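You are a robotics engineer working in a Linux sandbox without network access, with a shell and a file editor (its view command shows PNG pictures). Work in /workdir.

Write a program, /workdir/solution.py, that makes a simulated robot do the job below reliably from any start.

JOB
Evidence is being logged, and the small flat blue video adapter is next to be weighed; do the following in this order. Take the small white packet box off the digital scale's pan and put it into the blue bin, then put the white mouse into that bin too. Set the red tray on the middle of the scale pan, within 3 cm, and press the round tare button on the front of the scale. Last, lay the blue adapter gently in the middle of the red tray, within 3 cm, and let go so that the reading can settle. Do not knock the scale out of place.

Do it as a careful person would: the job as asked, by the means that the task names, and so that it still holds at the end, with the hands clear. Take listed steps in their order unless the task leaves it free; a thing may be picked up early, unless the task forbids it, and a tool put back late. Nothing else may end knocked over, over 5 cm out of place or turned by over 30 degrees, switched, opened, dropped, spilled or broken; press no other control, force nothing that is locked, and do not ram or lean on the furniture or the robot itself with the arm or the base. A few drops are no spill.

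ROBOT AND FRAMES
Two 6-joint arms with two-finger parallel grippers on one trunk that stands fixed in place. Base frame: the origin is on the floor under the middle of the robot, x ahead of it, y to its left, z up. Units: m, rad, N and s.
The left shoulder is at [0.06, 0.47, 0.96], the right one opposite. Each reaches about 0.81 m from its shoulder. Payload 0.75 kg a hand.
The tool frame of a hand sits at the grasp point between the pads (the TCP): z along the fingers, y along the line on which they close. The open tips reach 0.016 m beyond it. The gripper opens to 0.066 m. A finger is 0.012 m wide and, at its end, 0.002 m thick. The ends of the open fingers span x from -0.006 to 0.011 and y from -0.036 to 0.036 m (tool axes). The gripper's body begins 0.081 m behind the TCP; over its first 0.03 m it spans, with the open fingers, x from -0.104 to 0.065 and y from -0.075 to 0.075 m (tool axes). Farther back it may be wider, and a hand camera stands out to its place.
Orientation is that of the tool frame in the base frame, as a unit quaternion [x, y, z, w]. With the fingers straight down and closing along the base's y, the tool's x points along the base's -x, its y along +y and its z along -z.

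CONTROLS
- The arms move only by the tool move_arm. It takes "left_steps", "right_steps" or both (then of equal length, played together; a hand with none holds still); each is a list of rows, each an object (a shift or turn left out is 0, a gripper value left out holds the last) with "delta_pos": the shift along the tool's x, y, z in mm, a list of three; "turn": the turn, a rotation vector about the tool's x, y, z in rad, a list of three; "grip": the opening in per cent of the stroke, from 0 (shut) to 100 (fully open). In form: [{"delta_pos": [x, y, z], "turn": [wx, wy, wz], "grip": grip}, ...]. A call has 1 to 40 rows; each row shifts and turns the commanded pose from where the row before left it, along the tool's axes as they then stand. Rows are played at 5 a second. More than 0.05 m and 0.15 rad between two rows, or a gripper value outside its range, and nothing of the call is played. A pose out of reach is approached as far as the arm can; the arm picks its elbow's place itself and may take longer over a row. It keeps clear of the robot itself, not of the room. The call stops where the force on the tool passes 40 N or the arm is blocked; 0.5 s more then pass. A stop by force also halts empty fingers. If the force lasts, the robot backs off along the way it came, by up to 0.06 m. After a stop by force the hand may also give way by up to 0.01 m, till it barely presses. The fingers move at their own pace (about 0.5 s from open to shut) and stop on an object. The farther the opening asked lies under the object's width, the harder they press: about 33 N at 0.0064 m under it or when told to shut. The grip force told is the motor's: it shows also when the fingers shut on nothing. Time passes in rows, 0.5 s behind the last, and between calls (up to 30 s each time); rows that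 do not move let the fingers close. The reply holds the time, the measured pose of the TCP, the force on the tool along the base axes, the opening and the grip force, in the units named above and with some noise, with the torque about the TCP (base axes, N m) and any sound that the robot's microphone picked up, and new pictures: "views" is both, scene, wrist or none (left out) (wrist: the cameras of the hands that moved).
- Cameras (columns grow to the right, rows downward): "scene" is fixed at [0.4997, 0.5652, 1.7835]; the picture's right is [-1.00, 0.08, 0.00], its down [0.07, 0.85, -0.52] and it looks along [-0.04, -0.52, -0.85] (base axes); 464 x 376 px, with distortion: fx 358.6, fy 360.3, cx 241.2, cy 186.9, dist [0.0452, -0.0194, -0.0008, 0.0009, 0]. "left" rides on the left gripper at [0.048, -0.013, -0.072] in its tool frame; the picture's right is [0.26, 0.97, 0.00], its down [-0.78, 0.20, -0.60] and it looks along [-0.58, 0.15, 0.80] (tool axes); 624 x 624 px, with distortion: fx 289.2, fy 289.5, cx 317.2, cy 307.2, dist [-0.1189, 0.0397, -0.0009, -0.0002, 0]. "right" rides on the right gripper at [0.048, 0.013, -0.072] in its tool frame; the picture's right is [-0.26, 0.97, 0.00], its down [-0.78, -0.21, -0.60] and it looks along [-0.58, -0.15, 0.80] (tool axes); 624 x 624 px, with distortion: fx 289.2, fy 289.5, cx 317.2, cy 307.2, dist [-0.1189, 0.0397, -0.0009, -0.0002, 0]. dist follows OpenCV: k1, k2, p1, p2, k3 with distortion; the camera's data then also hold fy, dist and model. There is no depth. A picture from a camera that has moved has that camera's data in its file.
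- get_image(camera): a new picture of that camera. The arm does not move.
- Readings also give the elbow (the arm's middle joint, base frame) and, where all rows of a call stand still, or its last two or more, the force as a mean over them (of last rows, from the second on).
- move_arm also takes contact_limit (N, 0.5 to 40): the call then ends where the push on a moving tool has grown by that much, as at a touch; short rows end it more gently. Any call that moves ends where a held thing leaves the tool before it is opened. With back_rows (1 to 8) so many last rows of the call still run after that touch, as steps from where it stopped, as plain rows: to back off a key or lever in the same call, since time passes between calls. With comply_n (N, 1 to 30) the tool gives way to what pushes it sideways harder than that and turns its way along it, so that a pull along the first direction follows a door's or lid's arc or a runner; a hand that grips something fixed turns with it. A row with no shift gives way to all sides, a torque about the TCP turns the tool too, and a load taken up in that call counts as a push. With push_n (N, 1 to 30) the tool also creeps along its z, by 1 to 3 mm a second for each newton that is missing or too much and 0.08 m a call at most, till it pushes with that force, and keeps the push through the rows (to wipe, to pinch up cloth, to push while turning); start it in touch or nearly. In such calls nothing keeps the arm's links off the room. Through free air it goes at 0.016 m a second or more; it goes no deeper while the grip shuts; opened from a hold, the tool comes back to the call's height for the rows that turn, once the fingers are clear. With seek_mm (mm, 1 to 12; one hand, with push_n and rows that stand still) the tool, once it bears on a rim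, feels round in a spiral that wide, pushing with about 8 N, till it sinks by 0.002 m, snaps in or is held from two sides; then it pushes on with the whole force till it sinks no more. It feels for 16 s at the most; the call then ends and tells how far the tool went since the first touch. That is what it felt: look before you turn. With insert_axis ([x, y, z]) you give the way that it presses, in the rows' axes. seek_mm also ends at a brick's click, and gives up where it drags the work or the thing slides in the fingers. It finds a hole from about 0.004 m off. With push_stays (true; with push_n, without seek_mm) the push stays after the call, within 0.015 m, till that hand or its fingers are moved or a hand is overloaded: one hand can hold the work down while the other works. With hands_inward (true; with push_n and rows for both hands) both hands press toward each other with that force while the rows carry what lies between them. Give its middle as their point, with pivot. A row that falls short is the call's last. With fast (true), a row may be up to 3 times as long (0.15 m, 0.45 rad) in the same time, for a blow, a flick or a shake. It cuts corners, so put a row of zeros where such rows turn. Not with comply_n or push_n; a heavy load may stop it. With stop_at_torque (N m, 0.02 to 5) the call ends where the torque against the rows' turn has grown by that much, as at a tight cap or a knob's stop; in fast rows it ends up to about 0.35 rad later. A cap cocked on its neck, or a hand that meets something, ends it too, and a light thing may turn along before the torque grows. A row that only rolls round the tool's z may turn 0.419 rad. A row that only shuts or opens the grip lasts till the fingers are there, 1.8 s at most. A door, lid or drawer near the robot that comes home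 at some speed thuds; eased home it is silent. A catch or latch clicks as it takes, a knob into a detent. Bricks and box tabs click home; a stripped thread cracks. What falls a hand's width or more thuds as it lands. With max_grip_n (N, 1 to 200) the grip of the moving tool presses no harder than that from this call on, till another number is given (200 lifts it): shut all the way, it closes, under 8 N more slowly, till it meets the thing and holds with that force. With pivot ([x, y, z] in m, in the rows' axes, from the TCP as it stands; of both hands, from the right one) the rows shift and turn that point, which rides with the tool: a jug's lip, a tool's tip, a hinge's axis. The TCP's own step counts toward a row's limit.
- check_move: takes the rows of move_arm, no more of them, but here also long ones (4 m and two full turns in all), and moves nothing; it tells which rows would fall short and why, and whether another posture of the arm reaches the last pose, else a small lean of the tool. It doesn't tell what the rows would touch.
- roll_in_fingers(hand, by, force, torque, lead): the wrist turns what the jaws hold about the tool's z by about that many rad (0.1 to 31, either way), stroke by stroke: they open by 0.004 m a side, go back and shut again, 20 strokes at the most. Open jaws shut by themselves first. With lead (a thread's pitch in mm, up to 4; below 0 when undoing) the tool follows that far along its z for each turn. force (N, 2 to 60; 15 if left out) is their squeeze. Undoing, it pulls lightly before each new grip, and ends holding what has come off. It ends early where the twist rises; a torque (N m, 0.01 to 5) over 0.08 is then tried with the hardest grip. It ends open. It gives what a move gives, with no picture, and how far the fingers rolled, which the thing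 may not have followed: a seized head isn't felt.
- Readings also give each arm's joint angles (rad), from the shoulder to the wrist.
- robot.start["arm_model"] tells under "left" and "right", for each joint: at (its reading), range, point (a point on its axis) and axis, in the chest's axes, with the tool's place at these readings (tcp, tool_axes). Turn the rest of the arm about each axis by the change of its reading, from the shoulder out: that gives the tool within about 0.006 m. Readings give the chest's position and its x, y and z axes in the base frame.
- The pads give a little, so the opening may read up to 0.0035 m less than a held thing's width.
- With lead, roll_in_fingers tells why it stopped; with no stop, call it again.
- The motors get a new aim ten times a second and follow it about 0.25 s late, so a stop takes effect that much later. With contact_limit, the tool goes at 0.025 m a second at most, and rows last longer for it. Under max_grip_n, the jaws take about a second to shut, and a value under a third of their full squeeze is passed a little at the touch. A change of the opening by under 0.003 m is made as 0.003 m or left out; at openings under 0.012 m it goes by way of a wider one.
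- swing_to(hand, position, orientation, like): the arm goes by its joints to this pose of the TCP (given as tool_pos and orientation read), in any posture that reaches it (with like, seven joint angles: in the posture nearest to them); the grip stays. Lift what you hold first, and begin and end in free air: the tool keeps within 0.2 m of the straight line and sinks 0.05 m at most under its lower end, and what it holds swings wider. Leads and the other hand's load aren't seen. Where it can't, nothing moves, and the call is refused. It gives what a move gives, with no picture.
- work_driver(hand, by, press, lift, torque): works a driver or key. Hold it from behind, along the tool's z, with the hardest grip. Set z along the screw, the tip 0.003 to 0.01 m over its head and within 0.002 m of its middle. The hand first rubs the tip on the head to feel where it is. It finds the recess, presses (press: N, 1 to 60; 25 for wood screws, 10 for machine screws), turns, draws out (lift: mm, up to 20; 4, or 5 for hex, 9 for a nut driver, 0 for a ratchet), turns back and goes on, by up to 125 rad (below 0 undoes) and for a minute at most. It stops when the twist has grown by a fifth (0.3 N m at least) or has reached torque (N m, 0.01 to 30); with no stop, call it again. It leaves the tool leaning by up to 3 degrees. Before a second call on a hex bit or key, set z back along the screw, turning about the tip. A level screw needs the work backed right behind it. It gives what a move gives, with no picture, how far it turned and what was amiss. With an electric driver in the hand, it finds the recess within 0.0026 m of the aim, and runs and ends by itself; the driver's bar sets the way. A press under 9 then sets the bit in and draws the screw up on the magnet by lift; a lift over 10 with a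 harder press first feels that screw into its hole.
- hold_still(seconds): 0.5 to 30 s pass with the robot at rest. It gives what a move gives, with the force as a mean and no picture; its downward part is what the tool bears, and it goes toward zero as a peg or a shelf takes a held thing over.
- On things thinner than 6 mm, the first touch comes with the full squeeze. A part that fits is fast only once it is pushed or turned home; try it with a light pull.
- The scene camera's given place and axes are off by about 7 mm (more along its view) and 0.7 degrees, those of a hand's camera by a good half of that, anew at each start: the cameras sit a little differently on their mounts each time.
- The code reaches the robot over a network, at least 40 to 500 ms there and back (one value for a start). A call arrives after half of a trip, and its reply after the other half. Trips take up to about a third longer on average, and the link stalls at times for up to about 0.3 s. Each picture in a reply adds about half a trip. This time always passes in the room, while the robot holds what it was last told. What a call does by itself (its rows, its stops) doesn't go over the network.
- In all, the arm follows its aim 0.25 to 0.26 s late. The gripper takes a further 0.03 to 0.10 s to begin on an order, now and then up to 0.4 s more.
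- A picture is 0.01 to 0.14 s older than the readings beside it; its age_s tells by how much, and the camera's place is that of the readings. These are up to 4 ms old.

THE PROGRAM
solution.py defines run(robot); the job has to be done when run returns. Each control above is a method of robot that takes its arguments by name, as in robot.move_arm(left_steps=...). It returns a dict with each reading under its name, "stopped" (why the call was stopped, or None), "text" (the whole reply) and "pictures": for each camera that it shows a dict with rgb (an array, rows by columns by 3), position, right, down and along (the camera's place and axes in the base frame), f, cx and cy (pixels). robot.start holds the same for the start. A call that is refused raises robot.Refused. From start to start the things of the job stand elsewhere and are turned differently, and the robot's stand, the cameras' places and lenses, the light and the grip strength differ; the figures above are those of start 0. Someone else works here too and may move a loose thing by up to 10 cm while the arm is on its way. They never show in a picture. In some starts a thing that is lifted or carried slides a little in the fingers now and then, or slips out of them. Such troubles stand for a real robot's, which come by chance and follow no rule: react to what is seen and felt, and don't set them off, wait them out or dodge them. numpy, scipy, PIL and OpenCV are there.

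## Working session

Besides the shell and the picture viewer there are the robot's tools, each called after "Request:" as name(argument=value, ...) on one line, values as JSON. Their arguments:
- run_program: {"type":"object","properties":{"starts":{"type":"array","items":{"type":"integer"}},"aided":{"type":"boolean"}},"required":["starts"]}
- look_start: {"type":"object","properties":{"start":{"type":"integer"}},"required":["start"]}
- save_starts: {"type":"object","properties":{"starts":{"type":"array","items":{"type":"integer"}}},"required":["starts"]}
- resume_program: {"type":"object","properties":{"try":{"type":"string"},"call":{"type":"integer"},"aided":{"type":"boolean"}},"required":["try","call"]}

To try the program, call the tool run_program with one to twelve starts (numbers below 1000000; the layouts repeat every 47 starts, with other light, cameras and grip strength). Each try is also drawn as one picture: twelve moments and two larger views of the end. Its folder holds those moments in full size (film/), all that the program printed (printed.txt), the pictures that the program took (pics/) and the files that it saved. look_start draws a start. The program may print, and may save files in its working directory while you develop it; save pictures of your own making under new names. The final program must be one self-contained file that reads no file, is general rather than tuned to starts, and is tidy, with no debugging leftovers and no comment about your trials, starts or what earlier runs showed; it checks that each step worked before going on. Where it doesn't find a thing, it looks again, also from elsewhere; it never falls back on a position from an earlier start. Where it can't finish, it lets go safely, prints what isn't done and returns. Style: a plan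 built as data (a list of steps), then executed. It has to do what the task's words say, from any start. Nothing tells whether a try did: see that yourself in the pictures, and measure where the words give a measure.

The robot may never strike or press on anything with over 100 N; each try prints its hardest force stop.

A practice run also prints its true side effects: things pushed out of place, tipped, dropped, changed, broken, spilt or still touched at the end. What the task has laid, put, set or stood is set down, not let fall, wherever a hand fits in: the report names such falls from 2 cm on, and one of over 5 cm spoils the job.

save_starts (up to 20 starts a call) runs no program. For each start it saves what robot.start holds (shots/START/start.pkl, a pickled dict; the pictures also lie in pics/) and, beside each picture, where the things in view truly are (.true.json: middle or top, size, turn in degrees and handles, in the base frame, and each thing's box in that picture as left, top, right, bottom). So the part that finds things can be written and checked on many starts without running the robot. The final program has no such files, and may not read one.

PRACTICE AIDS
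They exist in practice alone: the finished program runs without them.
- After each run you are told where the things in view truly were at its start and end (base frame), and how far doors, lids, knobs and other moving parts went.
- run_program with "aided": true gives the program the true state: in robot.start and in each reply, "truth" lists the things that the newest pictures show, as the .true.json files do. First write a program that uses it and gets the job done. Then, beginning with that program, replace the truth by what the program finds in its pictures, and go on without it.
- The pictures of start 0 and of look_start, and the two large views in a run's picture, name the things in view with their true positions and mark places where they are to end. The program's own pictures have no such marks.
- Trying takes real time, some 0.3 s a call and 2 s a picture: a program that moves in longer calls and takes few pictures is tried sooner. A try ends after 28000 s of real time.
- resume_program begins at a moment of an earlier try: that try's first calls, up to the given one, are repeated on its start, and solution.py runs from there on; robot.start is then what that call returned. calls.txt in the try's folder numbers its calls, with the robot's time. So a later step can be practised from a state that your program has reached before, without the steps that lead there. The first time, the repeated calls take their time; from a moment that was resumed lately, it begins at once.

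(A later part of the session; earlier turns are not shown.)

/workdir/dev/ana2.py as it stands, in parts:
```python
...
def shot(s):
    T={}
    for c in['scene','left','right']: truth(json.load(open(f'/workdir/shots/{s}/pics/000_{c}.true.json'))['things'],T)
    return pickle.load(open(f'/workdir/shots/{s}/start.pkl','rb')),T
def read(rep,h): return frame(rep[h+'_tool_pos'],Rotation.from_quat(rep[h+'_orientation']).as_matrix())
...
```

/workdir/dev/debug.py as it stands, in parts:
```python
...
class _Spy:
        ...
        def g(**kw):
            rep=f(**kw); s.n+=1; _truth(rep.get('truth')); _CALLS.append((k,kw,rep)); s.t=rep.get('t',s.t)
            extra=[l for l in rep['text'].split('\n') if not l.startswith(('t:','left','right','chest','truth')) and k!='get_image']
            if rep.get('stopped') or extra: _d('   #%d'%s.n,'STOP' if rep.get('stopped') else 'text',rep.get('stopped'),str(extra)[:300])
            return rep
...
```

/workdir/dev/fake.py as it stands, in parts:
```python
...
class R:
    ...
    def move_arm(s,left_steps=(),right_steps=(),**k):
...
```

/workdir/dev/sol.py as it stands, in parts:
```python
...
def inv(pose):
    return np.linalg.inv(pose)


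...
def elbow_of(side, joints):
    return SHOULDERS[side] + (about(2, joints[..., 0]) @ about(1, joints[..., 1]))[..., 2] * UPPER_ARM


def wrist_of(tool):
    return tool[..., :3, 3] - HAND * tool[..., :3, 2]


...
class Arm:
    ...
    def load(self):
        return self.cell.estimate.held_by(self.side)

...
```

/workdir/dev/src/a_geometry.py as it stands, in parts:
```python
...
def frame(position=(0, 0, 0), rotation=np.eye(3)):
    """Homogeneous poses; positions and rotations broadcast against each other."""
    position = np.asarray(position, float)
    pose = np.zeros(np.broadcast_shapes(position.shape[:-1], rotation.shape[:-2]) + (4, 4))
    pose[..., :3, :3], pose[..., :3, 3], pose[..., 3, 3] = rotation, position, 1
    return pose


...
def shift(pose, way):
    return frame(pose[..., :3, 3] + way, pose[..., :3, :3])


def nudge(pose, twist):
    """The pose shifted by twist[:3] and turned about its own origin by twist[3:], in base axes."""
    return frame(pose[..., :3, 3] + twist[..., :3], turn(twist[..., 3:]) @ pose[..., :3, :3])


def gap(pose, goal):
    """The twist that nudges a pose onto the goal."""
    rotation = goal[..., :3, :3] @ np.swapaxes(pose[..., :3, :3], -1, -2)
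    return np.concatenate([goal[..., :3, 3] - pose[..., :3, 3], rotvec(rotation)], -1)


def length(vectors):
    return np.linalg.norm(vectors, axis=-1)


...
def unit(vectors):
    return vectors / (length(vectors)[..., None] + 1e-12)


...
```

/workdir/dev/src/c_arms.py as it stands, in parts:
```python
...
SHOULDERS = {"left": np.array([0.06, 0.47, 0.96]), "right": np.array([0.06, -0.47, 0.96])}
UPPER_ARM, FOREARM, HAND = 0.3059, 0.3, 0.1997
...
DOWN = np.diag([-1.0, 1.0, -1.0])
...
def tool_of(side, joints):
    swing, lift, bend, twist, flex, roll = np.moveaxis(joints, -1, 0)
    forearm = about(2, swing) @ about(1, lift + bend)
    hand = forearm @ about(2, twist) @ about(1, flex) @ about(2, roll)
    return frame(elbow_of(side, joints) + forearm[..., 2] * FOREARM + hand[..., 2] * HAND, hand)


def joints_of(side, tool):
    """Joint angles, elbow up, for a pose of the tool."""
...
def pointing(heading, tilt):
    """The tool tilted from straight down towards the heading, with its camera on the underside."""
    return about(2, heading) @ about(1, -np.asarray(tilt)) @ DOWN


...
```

```bash
cd /workdir/dev; cat > x_fric.py <<'EOF'

import pickle as _pk
def run(robot):
    out=[]
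    for h in ("left","right"):
        cmd=frame(robot.start[h+"_tool_pos"],Rotation.from_quat(robot.start[h+"_orientation"]).as_matrix())
        def goto(path,tag):
            nonlocal cmd
            rows=[]
            for goal in path:
                tw=gap(cmd,goal);n=int(max(length(tw[:3])/0.03,length(tw[3:])/0.12))+1
                for _ in range(n):
                    l=tw.reshape(2,3)@cmd[:3,:3]/n;rows.append({"delta_pos":(1000*l[0]).tolist(),"turn":l[1].tolist()});cmd=nudge(cmd,tw/n)
            rows.append({})
            for f in range(0,len(rows),40): rep=robot.move_arm(**{h+"_steps":rows[f:f+40]})
            m=frame(rep[h+"_tool_pos"],Rotation.from_quat(rep[h+"_orientation"]).as_matrix())
            out.append(dict(h=h,tag=tag,cmd=cmd.copy(),m=m,F=rep[h+"_ft_force"],T=rep[h+"_torque"],stop=rep["stopped"],q=rep[h+"_joint angles"]))
            if rep["stopped"]: cmd=m
        sw=0.25 if h=="left" else -0.1
        for d,z,tilt,side in ((0.25,0.3,0,0),(0.35,0.3,0.1,0),(0.45,0.29,0,0),(0.5,0.29,0.2,0),(0.5,0.22,0.8,0),(0.54,0.22,0.8,0.7),(0.555,0.18,1.05,-0.7),(0.45,0.18,1.05,-0.7),(0.3,0.24,0.7,0)):
            R=pointing(sw+side,tilt);w=SHOULDERS[h]+(d*np.cos(sw),d*np.sin(sw),z)
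            T=frame(w+HAND*R[:,2],R);goto([T],None)
            q=joints_of(h,T);A=np.array([0.02,0.045,0.04,0.04,0.04,0.04]);q=q+(0,-0.02,0.01,0,0,0)
            for s in ((1,1,1,1,1,1),(-1,-1,-1,-1,-1,-1),(1,1,1,1,1,1),(0,-1,2,-1,-1,-1),(1,1,0,1,1,1)):
                goto([tool_of(h,q+A*s)],s)
        goto([frame((0.3,0.4 if h=="left" else -0.4,1.14),DOWN)],None)
    _pk.dump(out,open("fric.pkl","wb"))
EOF
cat src/a_geometry.py src/b_things.py src/c_arms.py x_fric.py > ../solution.py
```

```text
(no output)
```

Request:
run_program(starts=[1,2,3,4], aided=true)

```text
start 1: the program ran to its end; ended at 183 s after 110 calls; force stops 0; side effects: none; picture: runs/007_start1/film.png
truly, at the start (base frame, m): screen wipes box middle [0.51, -0.06, 1.0], turned 180.0 degrees; parts bin middle [0.58, -0.27, 0.885], turned -180.0 degrees; mouse middle [0.346, -0.309, 0.857], turned -65.0 degrees; reject tray middle [0.435, -0.429, 0.852], turned -180.0 degrees; parcel scale pan top [0.51, 0.01, 0.945], turned -90.0 degrees; parcel scale tare button middle [0.346, -0.05, 0.904], slid to -0.0 (shut 0.0, open 0.002); video adapter middle [0.453, 0.312, 0.848], turned 170.0 degrees; note pad middle [0.45, 0.6, 0.87], turned -160.0 degrees; parcel scale middle [0.49, 0.01, 1.05], turned -90.0 degrees; second near repair desk laptop lid middle [0.57, 0.57, 0.864], turned to -0.0 degrees (shut 0.0, open 130.0); laptop middle [0.57, 0.57, 0.849], turned -176.0 degrees; laptop power adapter middle [0.63, 0.56, 0.887], turned -172.0 degrees
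truly, at the end (base frame, m): screen wipes box middle [0.51, -0.06, 1.0], turned 180.0 degrees; parts bin middle [0.58, -0.27, 0.885], turned -180.0 degrees; mouse middle [0.346, -0.309, 0.857], turned -65.0 degrees; reject tray middle [0.435, -0.429, 0.852], turned -180.0 degrees; parcel scale pan top [0.51, 0.01, 0.945], turned -90.0 degrees; parcel scale tare button middle [0.346, -0.05, 0.904], slid to -0.0 (shut 0.0, open 0.002); video adapter middle [0.453, 0.312, 0.848], turned 170.0 degrees; note pad middle [0.45, 0.6, 0.87], turned -160.0 degrees; second near repair desk laptop lid middle [0.57, 0.57, 0.864], turned to -0.0 degrees (shut 0.0, open 130.0); laptop middle [0.57, 0.57, 0.849], turned -176.0 degrees; laptop power adapter middle [0.63, 0.56, 0.887], turned -172.0 degrees
truly, parts that move: parcel scale tare button slides from 0 (shut) to 2 (open) mm: -0 at the start, -0 to -0 on the way, -0 at the end; second near repair desk laptop lid turns from 0 (shut) to 130 (open) degrees: -0 at the start, -0 to -0 on the way, -0 at the end

start 2: the program ran to its end; ended at 176 s after 110 calls; force stops 0; side effects: none; picture: runs/007_start2/film.png
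truly, at the start (base frame, m): screen wipes box middle [0.51, 0.04, 1.0], turned 180.0 degrees; parts bin middle [0.601, -0.22, 0.885], turned -94.0 degrees; mouse middle [0.364, -0.139, 0.857], turned -71.0 degrees; reject tray middle [0.436, -0.385, 0.852], turned 180.0 degrees; parcel scale pan top [0.51, 0.11, 0.945], turned -90.0 degrees; parcel scale tare button middle [0.346, 0.05, 0.904], slid to -0.0 (shut 0.0, open 0.002); video adapter middle [0.43, 0.42, 0.848], turned 174.0 degrees; note pad middle [0.45, 0.7, 0.87], turned -160.0 degrees; second near repair desk laptop lid middle [0.57, 0.67, 0.864], turned to -0.0 degrees (shut 0.0, open 130.0); laptop middle [0.57, 0.67, 0.849], turned -176.0 degrees; parcel scale middle [0.49, 0.11, 1.05], turned -90.0 degrees; laptop power adapter middle [0.63, 0.66, 0.887], turned -172.0 degrees
truly, at the end (base frame, m): screen wipes box middle [0.51, 0.04, 1.0], turned 180.0 degrees; parts bin middle [0.601, -0.22, 0.885], turned -94.0 degrees; mouse middle [0.364, -0.139, 0.857], turned -71.0 degrees; reject tray middle [0.436, -0.385, 0.852], turned 180.0 degrees; parcel scale pan top [0.51, 0.11, 0.945], turned -90.0 degrees; parcel scale tare button middle [0.346, 0.05, 0.904], slid to -0.0 (shut 0.0, open 0.002); video adapter middle [0.43, 0.42, 0.848], turned 174.0 degrees; mouse middle [0.52, -0.6, 0.857], turned -95.0 degrees; parcel scale middle [0.49, 0.11, 1.05], turned -90.0 degrees; note pad middle [0.45, 0.7, 0.87], turned -160.0 degrees
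truly, parts that move: parcel scale tare button slides from 0 (shut) to 2 (open) mm: -0 at the start, -0 to -0 on the way, -0 at the end; second near repair desk laptop lid turns from 0 (shut) to 130 (open) degrees: -0 at the start, -0 to -0 on the way, -0 at the end

start 3: the program ran to its end; ended at 160 s after 110 calls; force stops 0; side effects: none; picture: runs/007_start3/film.png
truly, at the start (base frame, m): screen wipes box middle [0.51, 0.04, 1.0], turned 180.0 degrees; parts bin middle [0.643, -0.282, 0.885], turned -176.0 degrees; mouse middle [0.417, -0.181, 0.857], turned -94.0 degrees; reject tray middle [0.437, -0.337, 0.852], turned 180.0 degrees; parcel scale pan top [0.51, 0.11, 0.945], turned -90.0 degrees; parcel scale tare button middle [0.346, 0.05, 0.904], slid to -0.0 (shut 0.0, open 0.002); video adapter middle [0.43, 0.426, 0.848], turned -81.0 degrees; note pad middle [0.45, 0.7, 0.87], turned -160.0 degrees; parcel scale middle [0.49, 0.11, 1.05], turned -90.0 degrees; second near repair desk laptop lid middle [0.57, 0.67, 0.864], turned to -0.0 degrees (shut 0.0, open 130.0); laptop middle [0.57, 0.67, 0.849], turned -176.0 degrees; laptop power adapter middle [0.63, 0.66, 0.887], turned -172.0 degrees
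truly, at the end (base frame, m): screen wipes box middle [0.51, 0.04, 1.0], turned 180.0 degrees; parts bin middle [0.643, -0.282, 0.885], turned -176.0 degrees; mouse middle [0.417, -0.181, 0.857], turned -94.0 degrees; reject tray middle [0.437, -0.337, 0.852], turned 180.0 degrees; parcel scale pan top [0.51, 0.11, 0.945], turned -90.0 degrees; video adapter middle [0.43, 0.426, 0.848], turned -81.0 degrees; mouse middle [0.52, -0.6, 0.857], turned -95.0 degrees; parcel scale middle [0.49, 0.11, 1.05], turned -90.0 degrees; note pad middle [0.45, 0.7, 0.87], turned -160.0 degrees
truly, parts that move: parcel scale tare button slides from 0 (shut) to 2 (open) mm: -0 at the start, -0 to -0 on the way, -0 at the end; second near repair desk laptop lid turns from 0 (shut) to 130 (open) degrees: -0 at the start, -0 to -0 on the way, -0 at the end

start 4: the program ran to its end; ended at 161 s after 110 calls; force stops 0; side effects: none; picture: runs/007_start4/film.png
truly, at the start (base frame, m): screen wipes box middle [0.51, 0.04, 1.0], turned 180.0 degrees; parts bin middle [0.58, -0.17, 0.885], turned -180.0 degrees; mouse middle [0.399, -0.152, 0.857], turned -35.0 degrees; reject tray middle [0.407, -0.332, 0.852], turned 180.0 degrees; parcel scale pan top [0.51, 0.11, 0.945], turned -90.0 degrees; parcel scale tare button middle [0.346, 0.05, 0.904], slid to -0.0 (shut 0.0, open 0.002); video adapter middle [0.533, 0.394, 0.848], turned -108.0 degrees; parcel scale middle [0.49, 0.11, 1.05], turned -90.0 degrees
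truly, at the end (base frame, m): screen wipes box middle [0.51, 0.04, 1.0], turned 180.0 degrees; parts bin middle [0.58, -0.17, 0.885], turned -180.0 degrees; mouse middle [0.399, -0.152, 0.857], turned -35.0 degrees; reject tray middle [0.407, -0.332, 0.852], turned 180.0 degrees; parcel scale pan top [0.51, 0.11, 0.945], turned -90.0 degrees; parcel scale tare button middle [0.346, 0.05, 0.904], slid to -0.0 (shut 0.0, open 0.002); video adapter middle [0.533, 0.394, 0.848], turned -108.0 degrees; mouse middle [0.52, -0.6, 0.857], turned -95.0 degrees; parcel scale middle [0.49, 0.11, 1.05], turned -90.0 degrees; note pad middle [0.45, 0.7, 0.87], turned -160.0 degrees
truly, parts that move: parcel scale tare button slides from 0 (shut) to 2 (open) mm: -0 at the start, -0 to -0 on the way, -0 at the end; second near repair desk laptop lid turns from 0 (shut) to 130 (open) degrees: -0 at the start, -0 to -0 on the way, -0 at the end
```

```bash
cd /workdir/dev; cat > w2.py <<'EOF'
from ana2 import *
import sys
for s in sys.argv[1:]:
    O=pickle.load(open(f'/workdir/runs/007_start{s}/fric.pkl','rb'));print('start',s)
    for i in range(len(O)):
        if O[i]['tag'] is not None or i+1>=len(O) or O[i+1]['tag'] is None: continue
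        G=O[i+1:i+6];h=G[0]['h'];L=np.array([joints_of(h,g['cmd'])-joints_of(h,g['m']) for g in G])*1000
        hi,lo=L[2],L[1];m=G[2]['m'];q=joints_of(h,m);d=length((m[:2,3]-SHOULDERS[h][:2]));dw=length(wrist_of(m)[:2]-SHOULDERS[h][:2])
        print(h[0],'dw %.2f d %.2f bend %.2f'%(dw,d,q[2]),'mid',np.round((hi+lo)/2).astype(int),'half',np.round((hi-lo)/2).astype(int),'opp',np.round(L[3,1:3]).astype(int),np.round(L[4,1:3]).astype(int),'F',[int(length(np.array(g['F']))) for g in G])
EOF
OMP_NUM_THREADS=1 python3 w2.py 1 2 3 4
```

```text
start 1
l dw 0.26 d 0.24 bend 1.78 mid [-1 -8 -1  4  2 -2] half [ 2 12  7  5  6  2] opp [-14   9] [ 7 -7] F [4, 6, 3, 12, 12]
l dw 0.35 d 0.35 bend 1.46 mid [ 2 -8 -2  2 -5  1] half [ 4 17  6  3  4  4] opp [-24   9] [ 3 -5] F [4, 6, 4, 15, 14]
l dw 0.46 d 0.44 bend 1.01 mid [  3 -19   7   2  -4   3] half [ 4 17 10  3  2  3] opp [-31   8] [ 4 -7] F [2, 5, 3, 21, 19]
l dw 0.51 d 0.53 bend 0.65 mid [  0 -21   4   5 -10   0] half [ 3 16 10  3  2  2] opp [-37  12] [  4 -12] F [4, 6, 10, 29, 18]
l dw 0.50 d 0.63 bend 0.93 mid [ -1 -28  11   7  -8  -5] half [ 1 25 -1  7  8 -3] opp [-40   9] [  2 -14] F [5, 5, 4, 23, 22]
l dw 0.55 d 0.65 bend 0.58 mid [ -1 -24   8  10 -10  -7] half [ 3 17  8  2  8  2] opp [-49  20] [  2 -11] F [3, 6, 4, 31, 28]
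l dw 0.56 d 0.69 bend 0.60 mid [ -1 -24   4  -3  -5   7] half [  3  27 -11  11  10  -6] opp [-54  18] [-10   9] F [3, 6, 2, 7, 25]
l dw 0.45 d 0.58 bend 1.33 mid [  2 -15   1 -10  -6  14] half [ 4 18  9 -1  5  4] opp [-32  10] [ 1 -7] F [6, 6, 5, 16, 17]
l dw 0.30 d 0.41 bend 1.81 mid [ -7  -7   5  15 -14 -14] half [ 3 15  4  6  5 -1] opp [-17   6] [10 -5] F [4, 6, 3, 14, 12]
r dw 0.25 d 0.23 bend 1.79 mid [  9  -4  -4 -15  -4   5] half [ 1 13  8  4  6  3] opp [-15   2] [ 14 -18] F [6, 8, 4, 14, 15]
r dw 0.35 d 0.35 bend 1.46 mid [  5 -11  -1 -13  -5   5] half [-3 20  5  5  6 -3] opp [-24   3] [  8 -15] F [5, 6, 6, 17, 17]
r dw 0.46 d 0.44 bend 1.02 mid [  7 -17  -4 -16   0   2] half [ 0 22  4  5  7  3] opp [-34   3] [  6 -17] F [6, 8, 6, 24, 24]
r dw 0.51 d 0.53 bend 0.66 mid [  4 -13 -15 -14   5   1] half [ 1 18 12  3 -1  4] opp [-45   8] [  6 -22] F [7, 10, 4, 33, 33]
r dw 0.50 d 0.63 bend 0.94 mid [  2 -22   0 -15  -7   3] half [ 0 23  6  5  6 -1] opp [-41   4] [  7 -19] F [11, 9, 3, 28, 26]
r dw 0.55 d 0.65 bend 0.59 mid [  3 -23   0 -10  -7  -3] half [ 0 23  9  2  2  3] opp [-45   5] [  3 -15] F [10, 9, 7, 26, 23]
r dw 0.56 d 0.69 bend 0.59 mid [  1 -29   5 -19  -7   2] half [-2 27  0  6  4 -4] opp [-43  -2] [  2 -13] F [8, 9, 4, 27, 35]
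r dw 0.45 d 0.58 bend 1.34 mid [  0 -17  -5 -23   1   7] half [ 3 23  4  6 11  0] opp [-37   9] [  5 -12] F [9, 8, 4, 21, 19]
r dw 0.30 d 0.41 bend 1.81 mid [  6  -9  -1 -23  -9  11] half [ 1 13  9  5  7  0] opp [-29   4] [  6 -12] F [3, 8, 5, 16, 14]
start 2
l dw 0.25 d 0.23 bend 1.79 mid [ 2 -1 -2 -5 -3  1] half [ 4 15  6  3  7  5] opp [-15   6] [ 13 -15] F [5, 8, 5, 14, 13]
l dw 0.36 d 0.36 bend 1.44 mid [  3 -13   2  -6  -3   4] half [ 5 12 16  3 -2  2] opp [-26  14] [ 3 -3] F [5, 6, 4, 17, 15]
l dw 0.46 d 0.44 bend 1.02 mid [  2 -12  -2  -4  -2   2] half [ 5 20  5  1  7  5] opp [-36  16] [ 0 -1] F [7, 10, 4, 24, 21]
l dw 0.51 d 0.53 bend 0.66 mid [  1 -14  -9  -6   1   0] half [ 1 18  6  4  8  5] opp [-35   2] [ 2 -7] F [19, 9, 8, 31, 31]
l dw 0.50 d 0.63 bend 0.93 mid [  0 -20   3  -6 -11  -1] half [ 4 22  8  3  4  4] opp [-38  10] [  5 -16] F [9, 8, 4, 27, 26]
l dw 0.55 d 0.65 bend 0.60 mid [  1 -22  -2  -3  -5   0] half [ 3 21  7  4  2  4] opp [-34  -4] [ 0 -2] F [7, 6, 7, 26, 33]
l dw 0.56 d 0.69 bend 0.58 mid [  2 -31  19 -18  -8  15] half [ 3 25  1  5  8 -1] opp [-46  13] [ 1 -8] F [8, 10, 6, 32, 33]
l dw 0.45 d 0.58 bend 1.32 mid [  3 -16   6 -23  -1  19] half [ 4 23  9 -3  2  8] opp [-33  17] [ 4 -2] F [9, 8, 6, 18, 20]
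l dw 0.30 d 0.41 bend 1.82 mid [ -3   0  -5  -7 -11  -2] half [ 3 17  5  3  9  1] opp [-13   4] [12 -8] F [5, 7, 6, 14, 14]
r dw 0.25 d 0.24 bend 1.79 mid [ 15  -8   0 -15   1  13] half [ 1 16  4  2  5  3] opp [-15   3] [ 10 -11] F [3, 5, 3, 13, 12]
r dw 0.35 d 0.35 bend 1.46 mid [  6  -7  -3 -14  -2   6] half [-1 16  8  6  4  3] opp [-26   4] [ 13 -15] F [4, 5, 3, 17, 14]
r dw 0.46 d 0.44 bend 1.01 mid [  9 -20   6 -16  -3   8] half [ 1 22  5  7  5  3] opp [-36   3] [-1  1] F [4, 6, 4, 22, 20]
r dw 0.51 d 0.53 bend 0.64 mid [  7 -29  14 -17  -7   5] half [-3 24  3  6  2  0] opp [-52  22] [ 0 -5] F [15, 17, 3, 29, 26]
r dw 0.50 d 0.63 bend 0.94 mid [  4 -23   4 -21 -10   8] half [-1 23  5  8  6 -6] opp [-48  14] [ 1 -8] F [8, 6, 3, 19, 21]
r dw 0.54 d 0.65 bend 0.61 mid [  2 -22  -2  -7  -1  -4] half [ 1 29 -4  3  7  3] opp [-52  18] [ 0 -5] F [5, 8, 6, 31, 29]
r dw 0.56 d 0.69 bend 0.57 mid [  1 -27   1 -22  -6   6] half [ 1 14 22 -1 -6 10] opp [-56  22] [-5  2] F [4, 8, 22, 20, 29]
r dw 0.45 d 0.58 bend 1.33 mid [  3 -18   5 -30   2  17] half [ 2 22  3  8  4 -4] opp [-40  13] [1 0] F [8, 8, 4, 19, 17]
r dw 0.30 d 0.41 bend 1.81 mid [  0  -8   0 -17 -10   3] half [ 0 16  4  2  7 -3] opp [-26   9] [ 8 -9] F [4, 6, 3, 14, 12]
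start 3
l dw 0.25 d 0.24 bend 1.78 mid [ 0 -2  0 -6 -4  2] half [ 3 14  8  4  7  3] opp [-12   6] [ 5 -6] F [5, 8, 5, 14, 14]
l dw 0.35 d 0.35 bend 1.46 mid [ 6 -5 -6 -8 -1  3] half [ 1 16  8  4  6  2] opp [-23   8] [ 12 -12] F [6, 8, 3, 16, 17]
l dw 0.46 d 0.44 bend 1.01 mid [  1 -15   2  -7   0   0] half [-1 16  9  6  3  2] opp [-34   6] [  6 -10] F [4, 8, 4, 25, 23]
l dw 0.51 d 0.53 bend 0.66 mid [  4 -19   3  -8  -8   4] half [ 3 22  1  5  7  2] opp [-44  21] [ 6 -8] F [10, 9, 10, 33, 32]
l dw 0.50 d 0.63 bend 0.94 mid [ -1 -21   5  -7  -6  -3] half [ 4 24  4 -2  7  9] opp [-41   9] [ 2 -9] F [5, 7, 5, 27, 26]
l dw 0.55 d 0.65 bend 0.59 mid [ -1 -19  -7   0  -3  -4] half [ 3 18 15  4 -1 -2] opp [-48  22] [  8 -17] F [7, 7, 15, 20, 34]
l dw 0.56 d 0.69 bend 0.60 mid [ -4 -25  10 -11 -11   5] half [  3  33 -13   6   8  -5] opp [-53  26] [ 1 -5] F [6, 29, 7, 21, 34]
l dw 0.45 d 0.58 bend 1.33 mid [ -1 -16  -2 -17  -2   6] half [ 2 20  9  5  6 -3] opp [-31  -1] [  7 -19] F [10, 8, 6, 19, 20]
l dw 0.30 d 0.41 bend 1.81 mid [ -1  -7   3  -9 -10   0] half [ 4 16  4  0 10  5] opp [-19   5] [ 7 -3] F [6, 7, 5, 15, 14]
r dw 0.25 d 0.23 bend 1.78 mid [ 14  -5  -5 -17  -3  18] half [ 0 12 11  4  2  3] opp [-19   5] [  3 -10] F [4, 8, 4, 14, 14]
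r dw 0.36 d 0.36 bend 1.45 mid [ 10 -13  -1 -19  -3   9] half [-4 15 11  5  4 -3] opp [-29   6] [  4 -13] F [6, 5, 5, 17, 17]
r dw 0.46 d 0.44 bend 1.02 mid [  9 -19  -1 -17  -3  12] half [ 1 20  5  4  7  4] opp [-38  11] [-1 -9] F [2, 9, 6, 24, 23]
r dw 0.51 d 0.53 bend 0.65 mid [  7 -22   1 -19  -6   3] half [ 3 20 11  0  3  6] opp [-47  12] [  1 -12] F [6, 7, 6, 32, 29]
r dw 0.50 d 0.63 bend 0.94 mid [  4 -26   2 -27  -8  11] half [ 1 25  4  4  5  3] opp [-40  -1] [  5 -23] F [7, 6, 6, 27, 25]
r dw 0.55 d 0.65 bend 0.55 mid [  3 -41  34  -8 -23 -12] half [ 1 20 13  6  3  1] opp [-51  16] [ 0 -6] F [3, 7, 6, 25, 13]
r dw 0.56 d 0.69 bend 0.58 mid [  2 -28   4 -30 -11  14] half [-1 20  7  7  0 -2] opp [-57  26] [-8  6] F [6, 8, 9, 28, 33]
r dw 0.45 d 0.58 bend 1.33 mid [ -1 -18  -3 -26   1   5] half [ 0 19 10  5  2 -1] opp [-38   8] [-1 -4] F [7, 6, 6, 20, 19]
r dw 0.30 d 0.42 bend 1.80 mid [  9 -14   3 -32  -6  21] half [-2 14 13  7  1 -5] opp [-27   5] [  5 -11] F [5, 6, 5, 16, 15]
start 4
l dw 0.26 d 0.24 bend 1.79 mid [-21  -7  -1  22  -5 -19] half [ 3 12  7  2  7  0] opp [-19   1] [  3 -10] F [4, 6, 4, 13, 12]
l dw 0.36 d 0.36 bend 1.46 mid [-12 -13  -2  19  -1 -13] half [ 3 17  4  2  8  4] opp [-30   2] [  3 -12] F [2, 6, 5, 15, 15]
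l dw 0.46 d 0.44 bend 1.02 mid [-10 -14  -8  19   0 -11] half [ 4 16 11 -1  0  3] opp [-37   5] [  0 -11] F [4, 7, 3, 22, 20]
l dw 0.51 d 0.53 bend 0.66 mid [ -8 -18  -6  21  -1  -5] half [ 2 20  5  2  9  0] opp [-42   4] [ -1 -13] F [8, 6, 4, 21, 25]
l dw 0.50 d 0.63 bend 0.94 mid [ -5 -22  -4  25  -5  -9] half [ 4 18  6  0  7  3] opp [-43   0] [-7 -4] F [4, 6, 6, 24, 23]
l dw 0.55 d 0.65 bend 0.60 mid [ -6 -22  -8  25   0  -7] half [ 3 20  4  2  1  3] opp [-53  13] [ -2 -10] F [7, 23, 11, 32, 28]
l dw 0.56 d 0.69 bend 0.60 mid [ -5 -26  -2  13 -11   0] half [ 5 27 -7  5  7 -6] opp [-43  -2] [-2 -6] F [5, 6, 14, 32, 29]
l dw 0.45 d 0.58 bend 1.33 mid [ -4 -19  -2  12 -10   0] half [ 5 19 11  4  1  4] opp [-44  15] [-2 -2] F [4, 7, 3, 20, 12]
l dw 0.30 d 0.41 bend 1.81 mid [-11 -13   1  34 -10 -28] half [-1 15  3  2  9 -5] opp [-25   4] [  4 -10] F [1, 7, 4, 14, 13]
r dw 0.25 d 0.23 bend 1.79 mid [ 19  -5  -3 -17   0  15] half [ 0 14  8  5  2  1] opp [-14   1] [ 17 -18] F [4, 5, 5, 15, 14]
r dw 0.35 d 0.35 bend 1.46 mid [ 17  -4 -12 -19   1  13] half [ 4 16 10  2  4  5] opp [-23   2] [ 10 -20] F [3, 7, 5, 17, 17]
r dw 0.46 d 0.44 bend 1.03 mid [ 14 -15  -7 -20   3  12] half [-2 23  6  3  3  1] opp [-33  -2] [  7 -19] F [4, 6, 5, 24, 22]
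r dw 0.51 d 0.53 bend 0.66 mid [  8 -16  -6 -16  -2   2] half [ 2 22  6  3  3  6] opp [-44  12] [ 2 -9] F [4, 9, 7, 26, 31]
r dw 0.50 d 0.63 bend 0.95 mid [  7 -18 -11 -21   0   5] half [ 1 23  7  7  0 -3] opp [-29 -20] [  7 -21] F [7, 6, 3, 27, 26]
r dw 0.55 d 0.65 bend 0.61 mid [  9 -17 -14 -18  -3   7] half [ 1 23  6  4  5  2] opp [-37 -11] [  5 -23] F [3, 7, 7, 34, 34]
r dw 0.56 d 0.68 bend 0.60 mid [  5 -21 -15 -24  -3   1] half [-1 21 12 -2 -4  8] opp [-41  -4] [  4 -22] F [7, 6, 26, 35, 33]
r dw 0.45 d 0.58 bend 1.34 mid [  6 -11 -11 -30   6  10] half [ 2 21  6  4  7  2] opp [-34   4] [  6 -19] F [12, 7, 4, 21, 20]
r dw 0.30 d 0.41 bend 1.81 mid [ 15  -7  -1 -35 -13  25] half [ 2 13  8  7 10  2] opp [-24   7] [ 10 -14] F [5, 7, 6, 15, 15]
```

```bash
cd /workdir/dev; cat > w3.py <<'EOF'
from ana2 import *
from scipy.optimize import least_squares
for s in (1,2,3,4):
    O=pickle.load(open(f'/workdir/runs/007_start{s}/fric.pkl','rb'));st,_=shot(s)
    for h in SHOULDERS:
        D=[o for o in O if o['h']==h and o['tag'] is not None];r0=read(st,h)
        sg=[];prev=None
        for o in D:
            t=np.array(o['tag'])
            sg.append(np.ones(6) if prev is None or len(sg)%5==0 else np.sign(t-prev));prev=t
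        sg=np.array(sg);C=np.array([o['cmd'] for o in D]);M=np.array([o['m'] for o in D]);qm=joints_of(h,M)
        keep=np.arange(len(D))%5>0
        el=elbow_of(h,qm);w=wrist_of(M);hz=lambda p:length(p[:,:2]-SHOULDERS[h][:2])
        g1=hz(w)+0*hz(el); g1=(hz(el)*1.0+hz(w)*1.2+hz(M[:,:3,3])*0.8)/3; g2=(hz(w)*1.2+hz(M[:,:3,3])*0.8)/2-hz(el)
        def model(p):
            lag=sg*p[6:12];lag[:,1]+=g1*(p[12]+p[13]*sg[:,1]);lag[:,2]+=g2*(p[14]+p[15]*sg[:,2]);lag[:,4]+=p[16]*(hz(M[:,:3,3])-hz(w))
            return lag
        def res(p):
            G=nudge(r0,p[:6])@inv(r0);e=gap(tool_of(h,qm+model(p)),G@C)[keep]
            return (e*(1,1,1,0.2,0.2,0.2)).ravel()*1000
        f=least_squares(res,np.zeros(17),loss='soft_l1');e=res(f.x).reshape(-1,6)
        print(s,h[0],'G',np.round(f.x[:6]*1000,1),'toDown',np.round(gap(r0,frame(r0[:3,3],DOWN))[3:]*1000,1),'half',np.round(f.x[6:12]*1000,1),'g',np.round(f.x[12:]*1000),'rms',np.round(e.std(0),1), r0[:3,3])
EOF
OMP_NUM_THREADS=1 python3 w3.py
```

```text
1 l G [-1.1 -0.   3.5 -1.3 -8.3 -0.9] toDown [-2. -6.  2.] half [ 3.   8.3 11.5  2.5  4.6  2.8] g [-60.  25. -21. -14.  -3.] rms [1.  0.9 1.2 0.6 0.6 0.4] [0.301 0.47  1.158]
1 r G [-0.5 -0.3  5.2 14.3 -1.8 -1.3] toDown [ 8. -6. -2.] half [1.8 8.6 9.5 2.2 3.6 3. ] g [-51.  30. -16.  -4.   8.] rms [0.7 0.7 0.6 0.5 0.5 0.5] [ 0.283 -0.214  1.138]
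2 l G [-1.3 -0.4  3.6  7.4 -5.8  0.7] toDown [ 14. -20.   0.] half [ 3.2  8.3 10.5  2.9  3.2  2.7] g [-60.  28. -12.  -6. -18.] rms [1.1 0.8 1.2 0.6 0.6 0.4] [0.264 0.645 1.129]
2 r G [-0.8 -0.8  6.8 14.1 -9.6  0.4] toDown [ 6. -4.  0.] half [2.2 9.7 6.6 2.4 3.5 1.9] g [-63.  29. -17.  -2.  -9.] rms [0.8 1.  0.8 0.7 0.6 0.4] [ 0.304 -0.181  1.139]
3 l G [-1.2  0.2  3.7  9.8 -4.7  0.6] toDown [ 20. -22.   0.] half [ 2.5  8.  11.6  3.   3.8  2.2] g [-57.  30. -16. -13.  -6.] rms [0.8 0.9 1.1 0.6 0.7 0.5] [0.267 0.642 1.13 ]
3 r G [-0.5 -1.5  7.7 17.9 -3.9  1. ] toDown [ 8. -6.  0.] half [ 2.2  9.4 12.2  1.4  4.4  2.6] g [-54.  27. -18. -13.  -8.] rms [0.9 0.9 0.9 0.6 0.6 0.5] [ 0.261 -0.126  1.138]
4 l G [ -1.4   2.2   7.4 -17.4  -3.7  -1.2] toDown [-8. -6.  0.] half [ 1.7  9.1 12.1  2.5  3.5  2.4] g [-54.  26. -11. -19. -14.] rms [0.7 1.  1.  0.7 0.6 0.5] [0.261 0.128 1.138]
4 r G [-1.6 -2.4  8.6 17.5 -8.1 -1.8] toDown [10. -4. -2.] half [2.6 9.9 8.7 2.  4.2 3.3] g [-62.  26. -19.  -4. -10.] rms [0.8 1.1 0.9 0.7 0.6 0.4] [ 0.273 -0.098  1.137]
```

```bash
cd /workdir/dev; cat > x_ik.py <<'EOF'

import pickle as _pk
def run(robot):
    out=[];h="right"
    cmd=frame(robot.start[h+"_tool_pos"],Rotation.from_quat(robot.start[h+"_orientation"]).as_matrix())
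    def goto(path,tag):
        nonlocal cmd
        rows=[]
        for goal in path:
            tw=gap(cmd,goal);n=int(max(length(tw[:3])/0.03,length(tw[3:])/0.12))+1
            for _ in range(n):
                l=tw.reshape(2,3)@cmd[:3,:3]/n;rows.append({"delta_pos":(1000*l[0]).tolist(),"turn":l[1].tolist()});cmd=nudge(cmd,tw/n)
        rows.append({})
        for f in range(0,len(rows),40): rep=robot.move_arm(**{h+"_steps":rows[f:f+40]})
        m=frame(rep[h+"_tool_pos"],Rotation.from_quat(rep[h+"_orientation"]).as_matrix())
        out.append(dict(h=h,tag=tag,cmd=cmd.copy(),m=m,F=rep[h+"_ft_force"],stop=rep["stopped"],q=rep[h+"_joint angles"]))
        if rep["stopped"]: cmd=m
    R=pointing(0,0.8);w=SHOULDERS[h]+(0.535,0,0.22);T=frame(w+HAND*R[:,2],R);goto([T],"go");u=unit(w-SHOULDERS[h])
    for i in range(3): goto([T],"wait")
    for k in list(range(1,13))+[12,12]+list(range(11,-13,-1))+[-12,-12]: goto([shift(T,u*k*0.0005)],k)
    for k in (12,12,12,-12,-12,-12): goto([shift(T,u*k*0.0005)],k)
    q=joints_of(h,cmd)
    for k in list(range(1,9))+list(range(7,-5,-1)): goto([tool_of(h,q+(0,0,0,0,0.003*k,0))],"f%d"%k)
    _pk.dump(out,open("fric.pkl","wb"))
EOF
cat src/a_geometry.py src/b_things.py src/c_arms.py x_ik.py > ../solution.py
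```

```text
(no output)
```

Request:
run_program(starts=[4], aided=true)

```text
start 4: the program ran to its end; ended at 73 s after 70 calls; force stops 0; side effects: none; picture: runs/008_start4/film.png
truly, at the start (base frame, m): screen wipes box middle [0.51, 0.04, 1.0], turned 180.0 degrees; parts bin middle [0.58, -0.17, 0.885], turned -180.0 degrees; mouse middle [0.399, -0.152, 0.857], turned -35.0 degrees; reject tray middle [0.407, -0.332, 0.852], turned 180.0 degrees; parcel scale pan top [0.51, 0.11, 0.945], turned -90.0 degrees; parcel scale tare button middle [0.346, 0.05, 0.904], slid to -0.0 (shut 0.0, open 0.002); video adapter middle [0.533, 0.394, 0.848], turned -108.0 degrees; parcel scale middle [0.49, 0.11, 1.05], turned -90.0 degrees
truly, at the end (base frame, m): screen wipes box middle [0.51, 0.04, 1.0], turned 180.0 degrees; parts bin middle [0.58, -0.17, 0.885], turned -180.0 degrees; mouse middle [0.399, -0.152, 0.857], turned -35.0 degrees; reject tray middle [0.407, -0.332, 0.852], turned 180.0 degrees; parcel scale pan top [0.51, 0.11, 0.945], turned -90.0 degrees; parcel scale tare button middle [0.346, 0.05, 0.904], slid to -0.0 (shut 0.0, open 0.002); video adapter middle [0.533, 0.394, 0.848], turned -108.0 degrees; keyboard middle [0.829, -0.44, 0.851], turned -90.0 degrees; tied usb cable middle [0.69, -0.61, 0.849], turned 180.0 degrees; parcel scale middle [0.49, 0.11, 1.05], turned -90.0 degrees; desktop computer middle [0.675, -0.8, 1.015], turned -90.0 degrees; monitor middle [0.98, -0.151, 1.022], turned -92.0 degrees; computer cord middle [1.024, -0.77, 0.951]
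truly, parts that move: parcel scale tare button slides from 0 (shut) to 2 (open) mm: -0 at the start, -0 to -0 on the way, -0 at the end
```

```bash
cd /workdir/dev; cat > w4.py <<'EOF'
from ana2 import *
import glob
O=pickle.load(open(sorted(glob.glob('/workdir/runs/*/fric.pkl'))[-1],'rb'));h='right';q0=None
for o in O:
    q=np.delete(o['q'],2)+[0,0.1974,-0.1974,0,0,0];qc=joints_of(h,o['cmd'])
    if q0 is None: q0=q.copy();c0=qc.copy()
    print('%5s'%o['tag'],np.round((qc-c0)[[1,2,4]]*1000).astype(int),np.round((q-q0)[[1,2,4]]*1000).astype(int),'F%.0f'%length(np.array(o['F'])),end=' |' if O.index(o)%2==0 else '\n') if False else print('%5s'%o['tag'],np.round((qc-c0)[[1,2,4]]*1000).astype(int),np.round((q-q0)[[1,2,4]]*1000).astype(int),'F%.0f'%length(np.array(o['F'])))
EOF
OMP_NUM_THREADS=1 python3 w4.py | paste - - | column -t -s$'\t'
```

```text
bash: column: command not found
```

```bash
cd /workdir/dev; OMP_NUM_THREADS=1 python3 w4.py | paste - - 
```

```text
   go [0 0 0] [0 0 0] F16	 wait [0 0 0] [0 0 0] F23
 wait [0 0 0] [ 2 -2 -2] F22	 wait [0 0 0] [ 2 -2 -2] F20
    1 [ 3 -6  3] [ 4 -3 -2] F31	    2 [  6 -11   6] [ 5 -5 -2] F31
    3 [  8 -17   9] [ 11 -16   0] F34	    4 [ 11 -23  11] [ 14 -28   9] F33
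    5 [ 14 -28  14] [ 16 -30   9] F31	    6 [ 17 -34  17] [ 19 -37  12] F34
    7 [ 20 -40  20] [ 21 -38  12] F30	    8 [ 23 -46  23] [ 26 -51  19] F35
    9 [ 26 -52  26] [ 26 -52  19] F32	   10 [ 29 -58  29] [ 26 -52  19] F30
   11 [ 32 -64  33] [ 33 -63  24] F34	   12 [ 35 -71  36] [ 33 -63  24] F31
   12 [ 35 -71  36] [ 33 -65  24] F30	   12 [ 35 -71  36] [ 35 -65  26] F30
   11 [ 32 -64  33] [ 35 -66  26] F28	   10 [ 29 -58  29] [ 35 -68  28] F34
    9 [ 26 -52  26] [ 35 -68  28] F32	    8 [ 23 -46  23] [ 37 -68  28] F15
    7 [ 20 -40  20] [ 37 -68  28] F14	    6 [ 17 -34  17] [ 39 -58  23] F19
    5 [ 14 -28  14] [ 39 -42  14] F23	    4 [ 11 -23  11] [ 39 -40  12] F14
    3 [  8 -17   9] [ 39 -28   7] F29	    2 [  6 -11   6] [ 39 -26   5] F25
    1 [ 3 -6  3] [ 39 -21   3] F30	    0 [0 0 0] [ 39 -19   3] F29
   -1 [-3  6 -3] [ 39 -10  -2] F33	   -2 [-5 11 -6] [39 -5 -5] F33
   -3 [-8 16 -8] [39  4 -9] F36	   -4 [-11  22 -11] [37  4 -9] F32
   -5 [-13  27 -14] [ 37   9 -12] F36	   -6 [-16  32 -16] [ 33  21 -19] F36
   -7 [-19  38 -19] [ 32  21 -19] F35	   -8 [-21  43 -22] [ 26  28 -23] F36
   -9 [-24  48 -24] [ 26  30 -23] F33	  -10 [-26  53 -27] [ 21  40 -28] F34
  -11 [-29  58 -29] [ 21  44 -30] F37	  -12 [-31  63 -32] [ 14  51 -33] F36
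  -12 [-31  63 -32] [ 14  52 -33] F33	  -12 [-31  63 -32] [ 14  52 -33] F32
   12 [ 35 -71  36] [ 37 -65  23] F34	   12 [ 35 -71  36] [ 39 -68  26] F33
   12 [ 35 -71  36] [ 39 -70  26] F30	  -12 [-31  63 -32] [ 18  49 -33] F35
  -12 [-31  63 -32] [ 16  51 -33] F33	  -12 [-31  63 -32] [ 16  51 -33] F31
   f1 [-31  63 -29] [ 14  52 -33] F14	   f2 [-31  63 -26] [ 14  52 -33] F16
   f3 [-31  63 -23] [ 14  58 -31] F11	   f4 [-31  63 -20] [ 12  58 -31] F22
   f5 [-31  63 -17] [12 47 -9] F6	   f6 [-31  63 -14] [ 12  47 -14] F23
   f7 [-31  63 -11] [ 11  49 -14] F31	   f8 [-31  63  -8] [11 49 -9] F5
   f7 [-31  63 -11] [11 49 -7] F11	   f6 [-31  63 -14] [ 9 49 -7] F10
   f5 [-31  63 -17] [  9  49 -19] F31	   f4 [-31  63 -20] [  9  51 -19] F8
   f3 [-31  63 -23] [  9  51 -19] F8	   f2 [-31  63 -26] [  7  51 -19] F5
   f1 [-31  63 -29] [  7  51 -28] F27	   f0 [-31  63 -32] [  7  51 -30] F7
  f-1 [-31  63 -35] [  7  51 -30] F6	  f-2 [-31  63 -38] [  7  49 -31] F18
  f-3 [-31  63 -41] [  5  51 -37] F25	  f-4 [-31  63 -44] [  5  51 -38] F24
```

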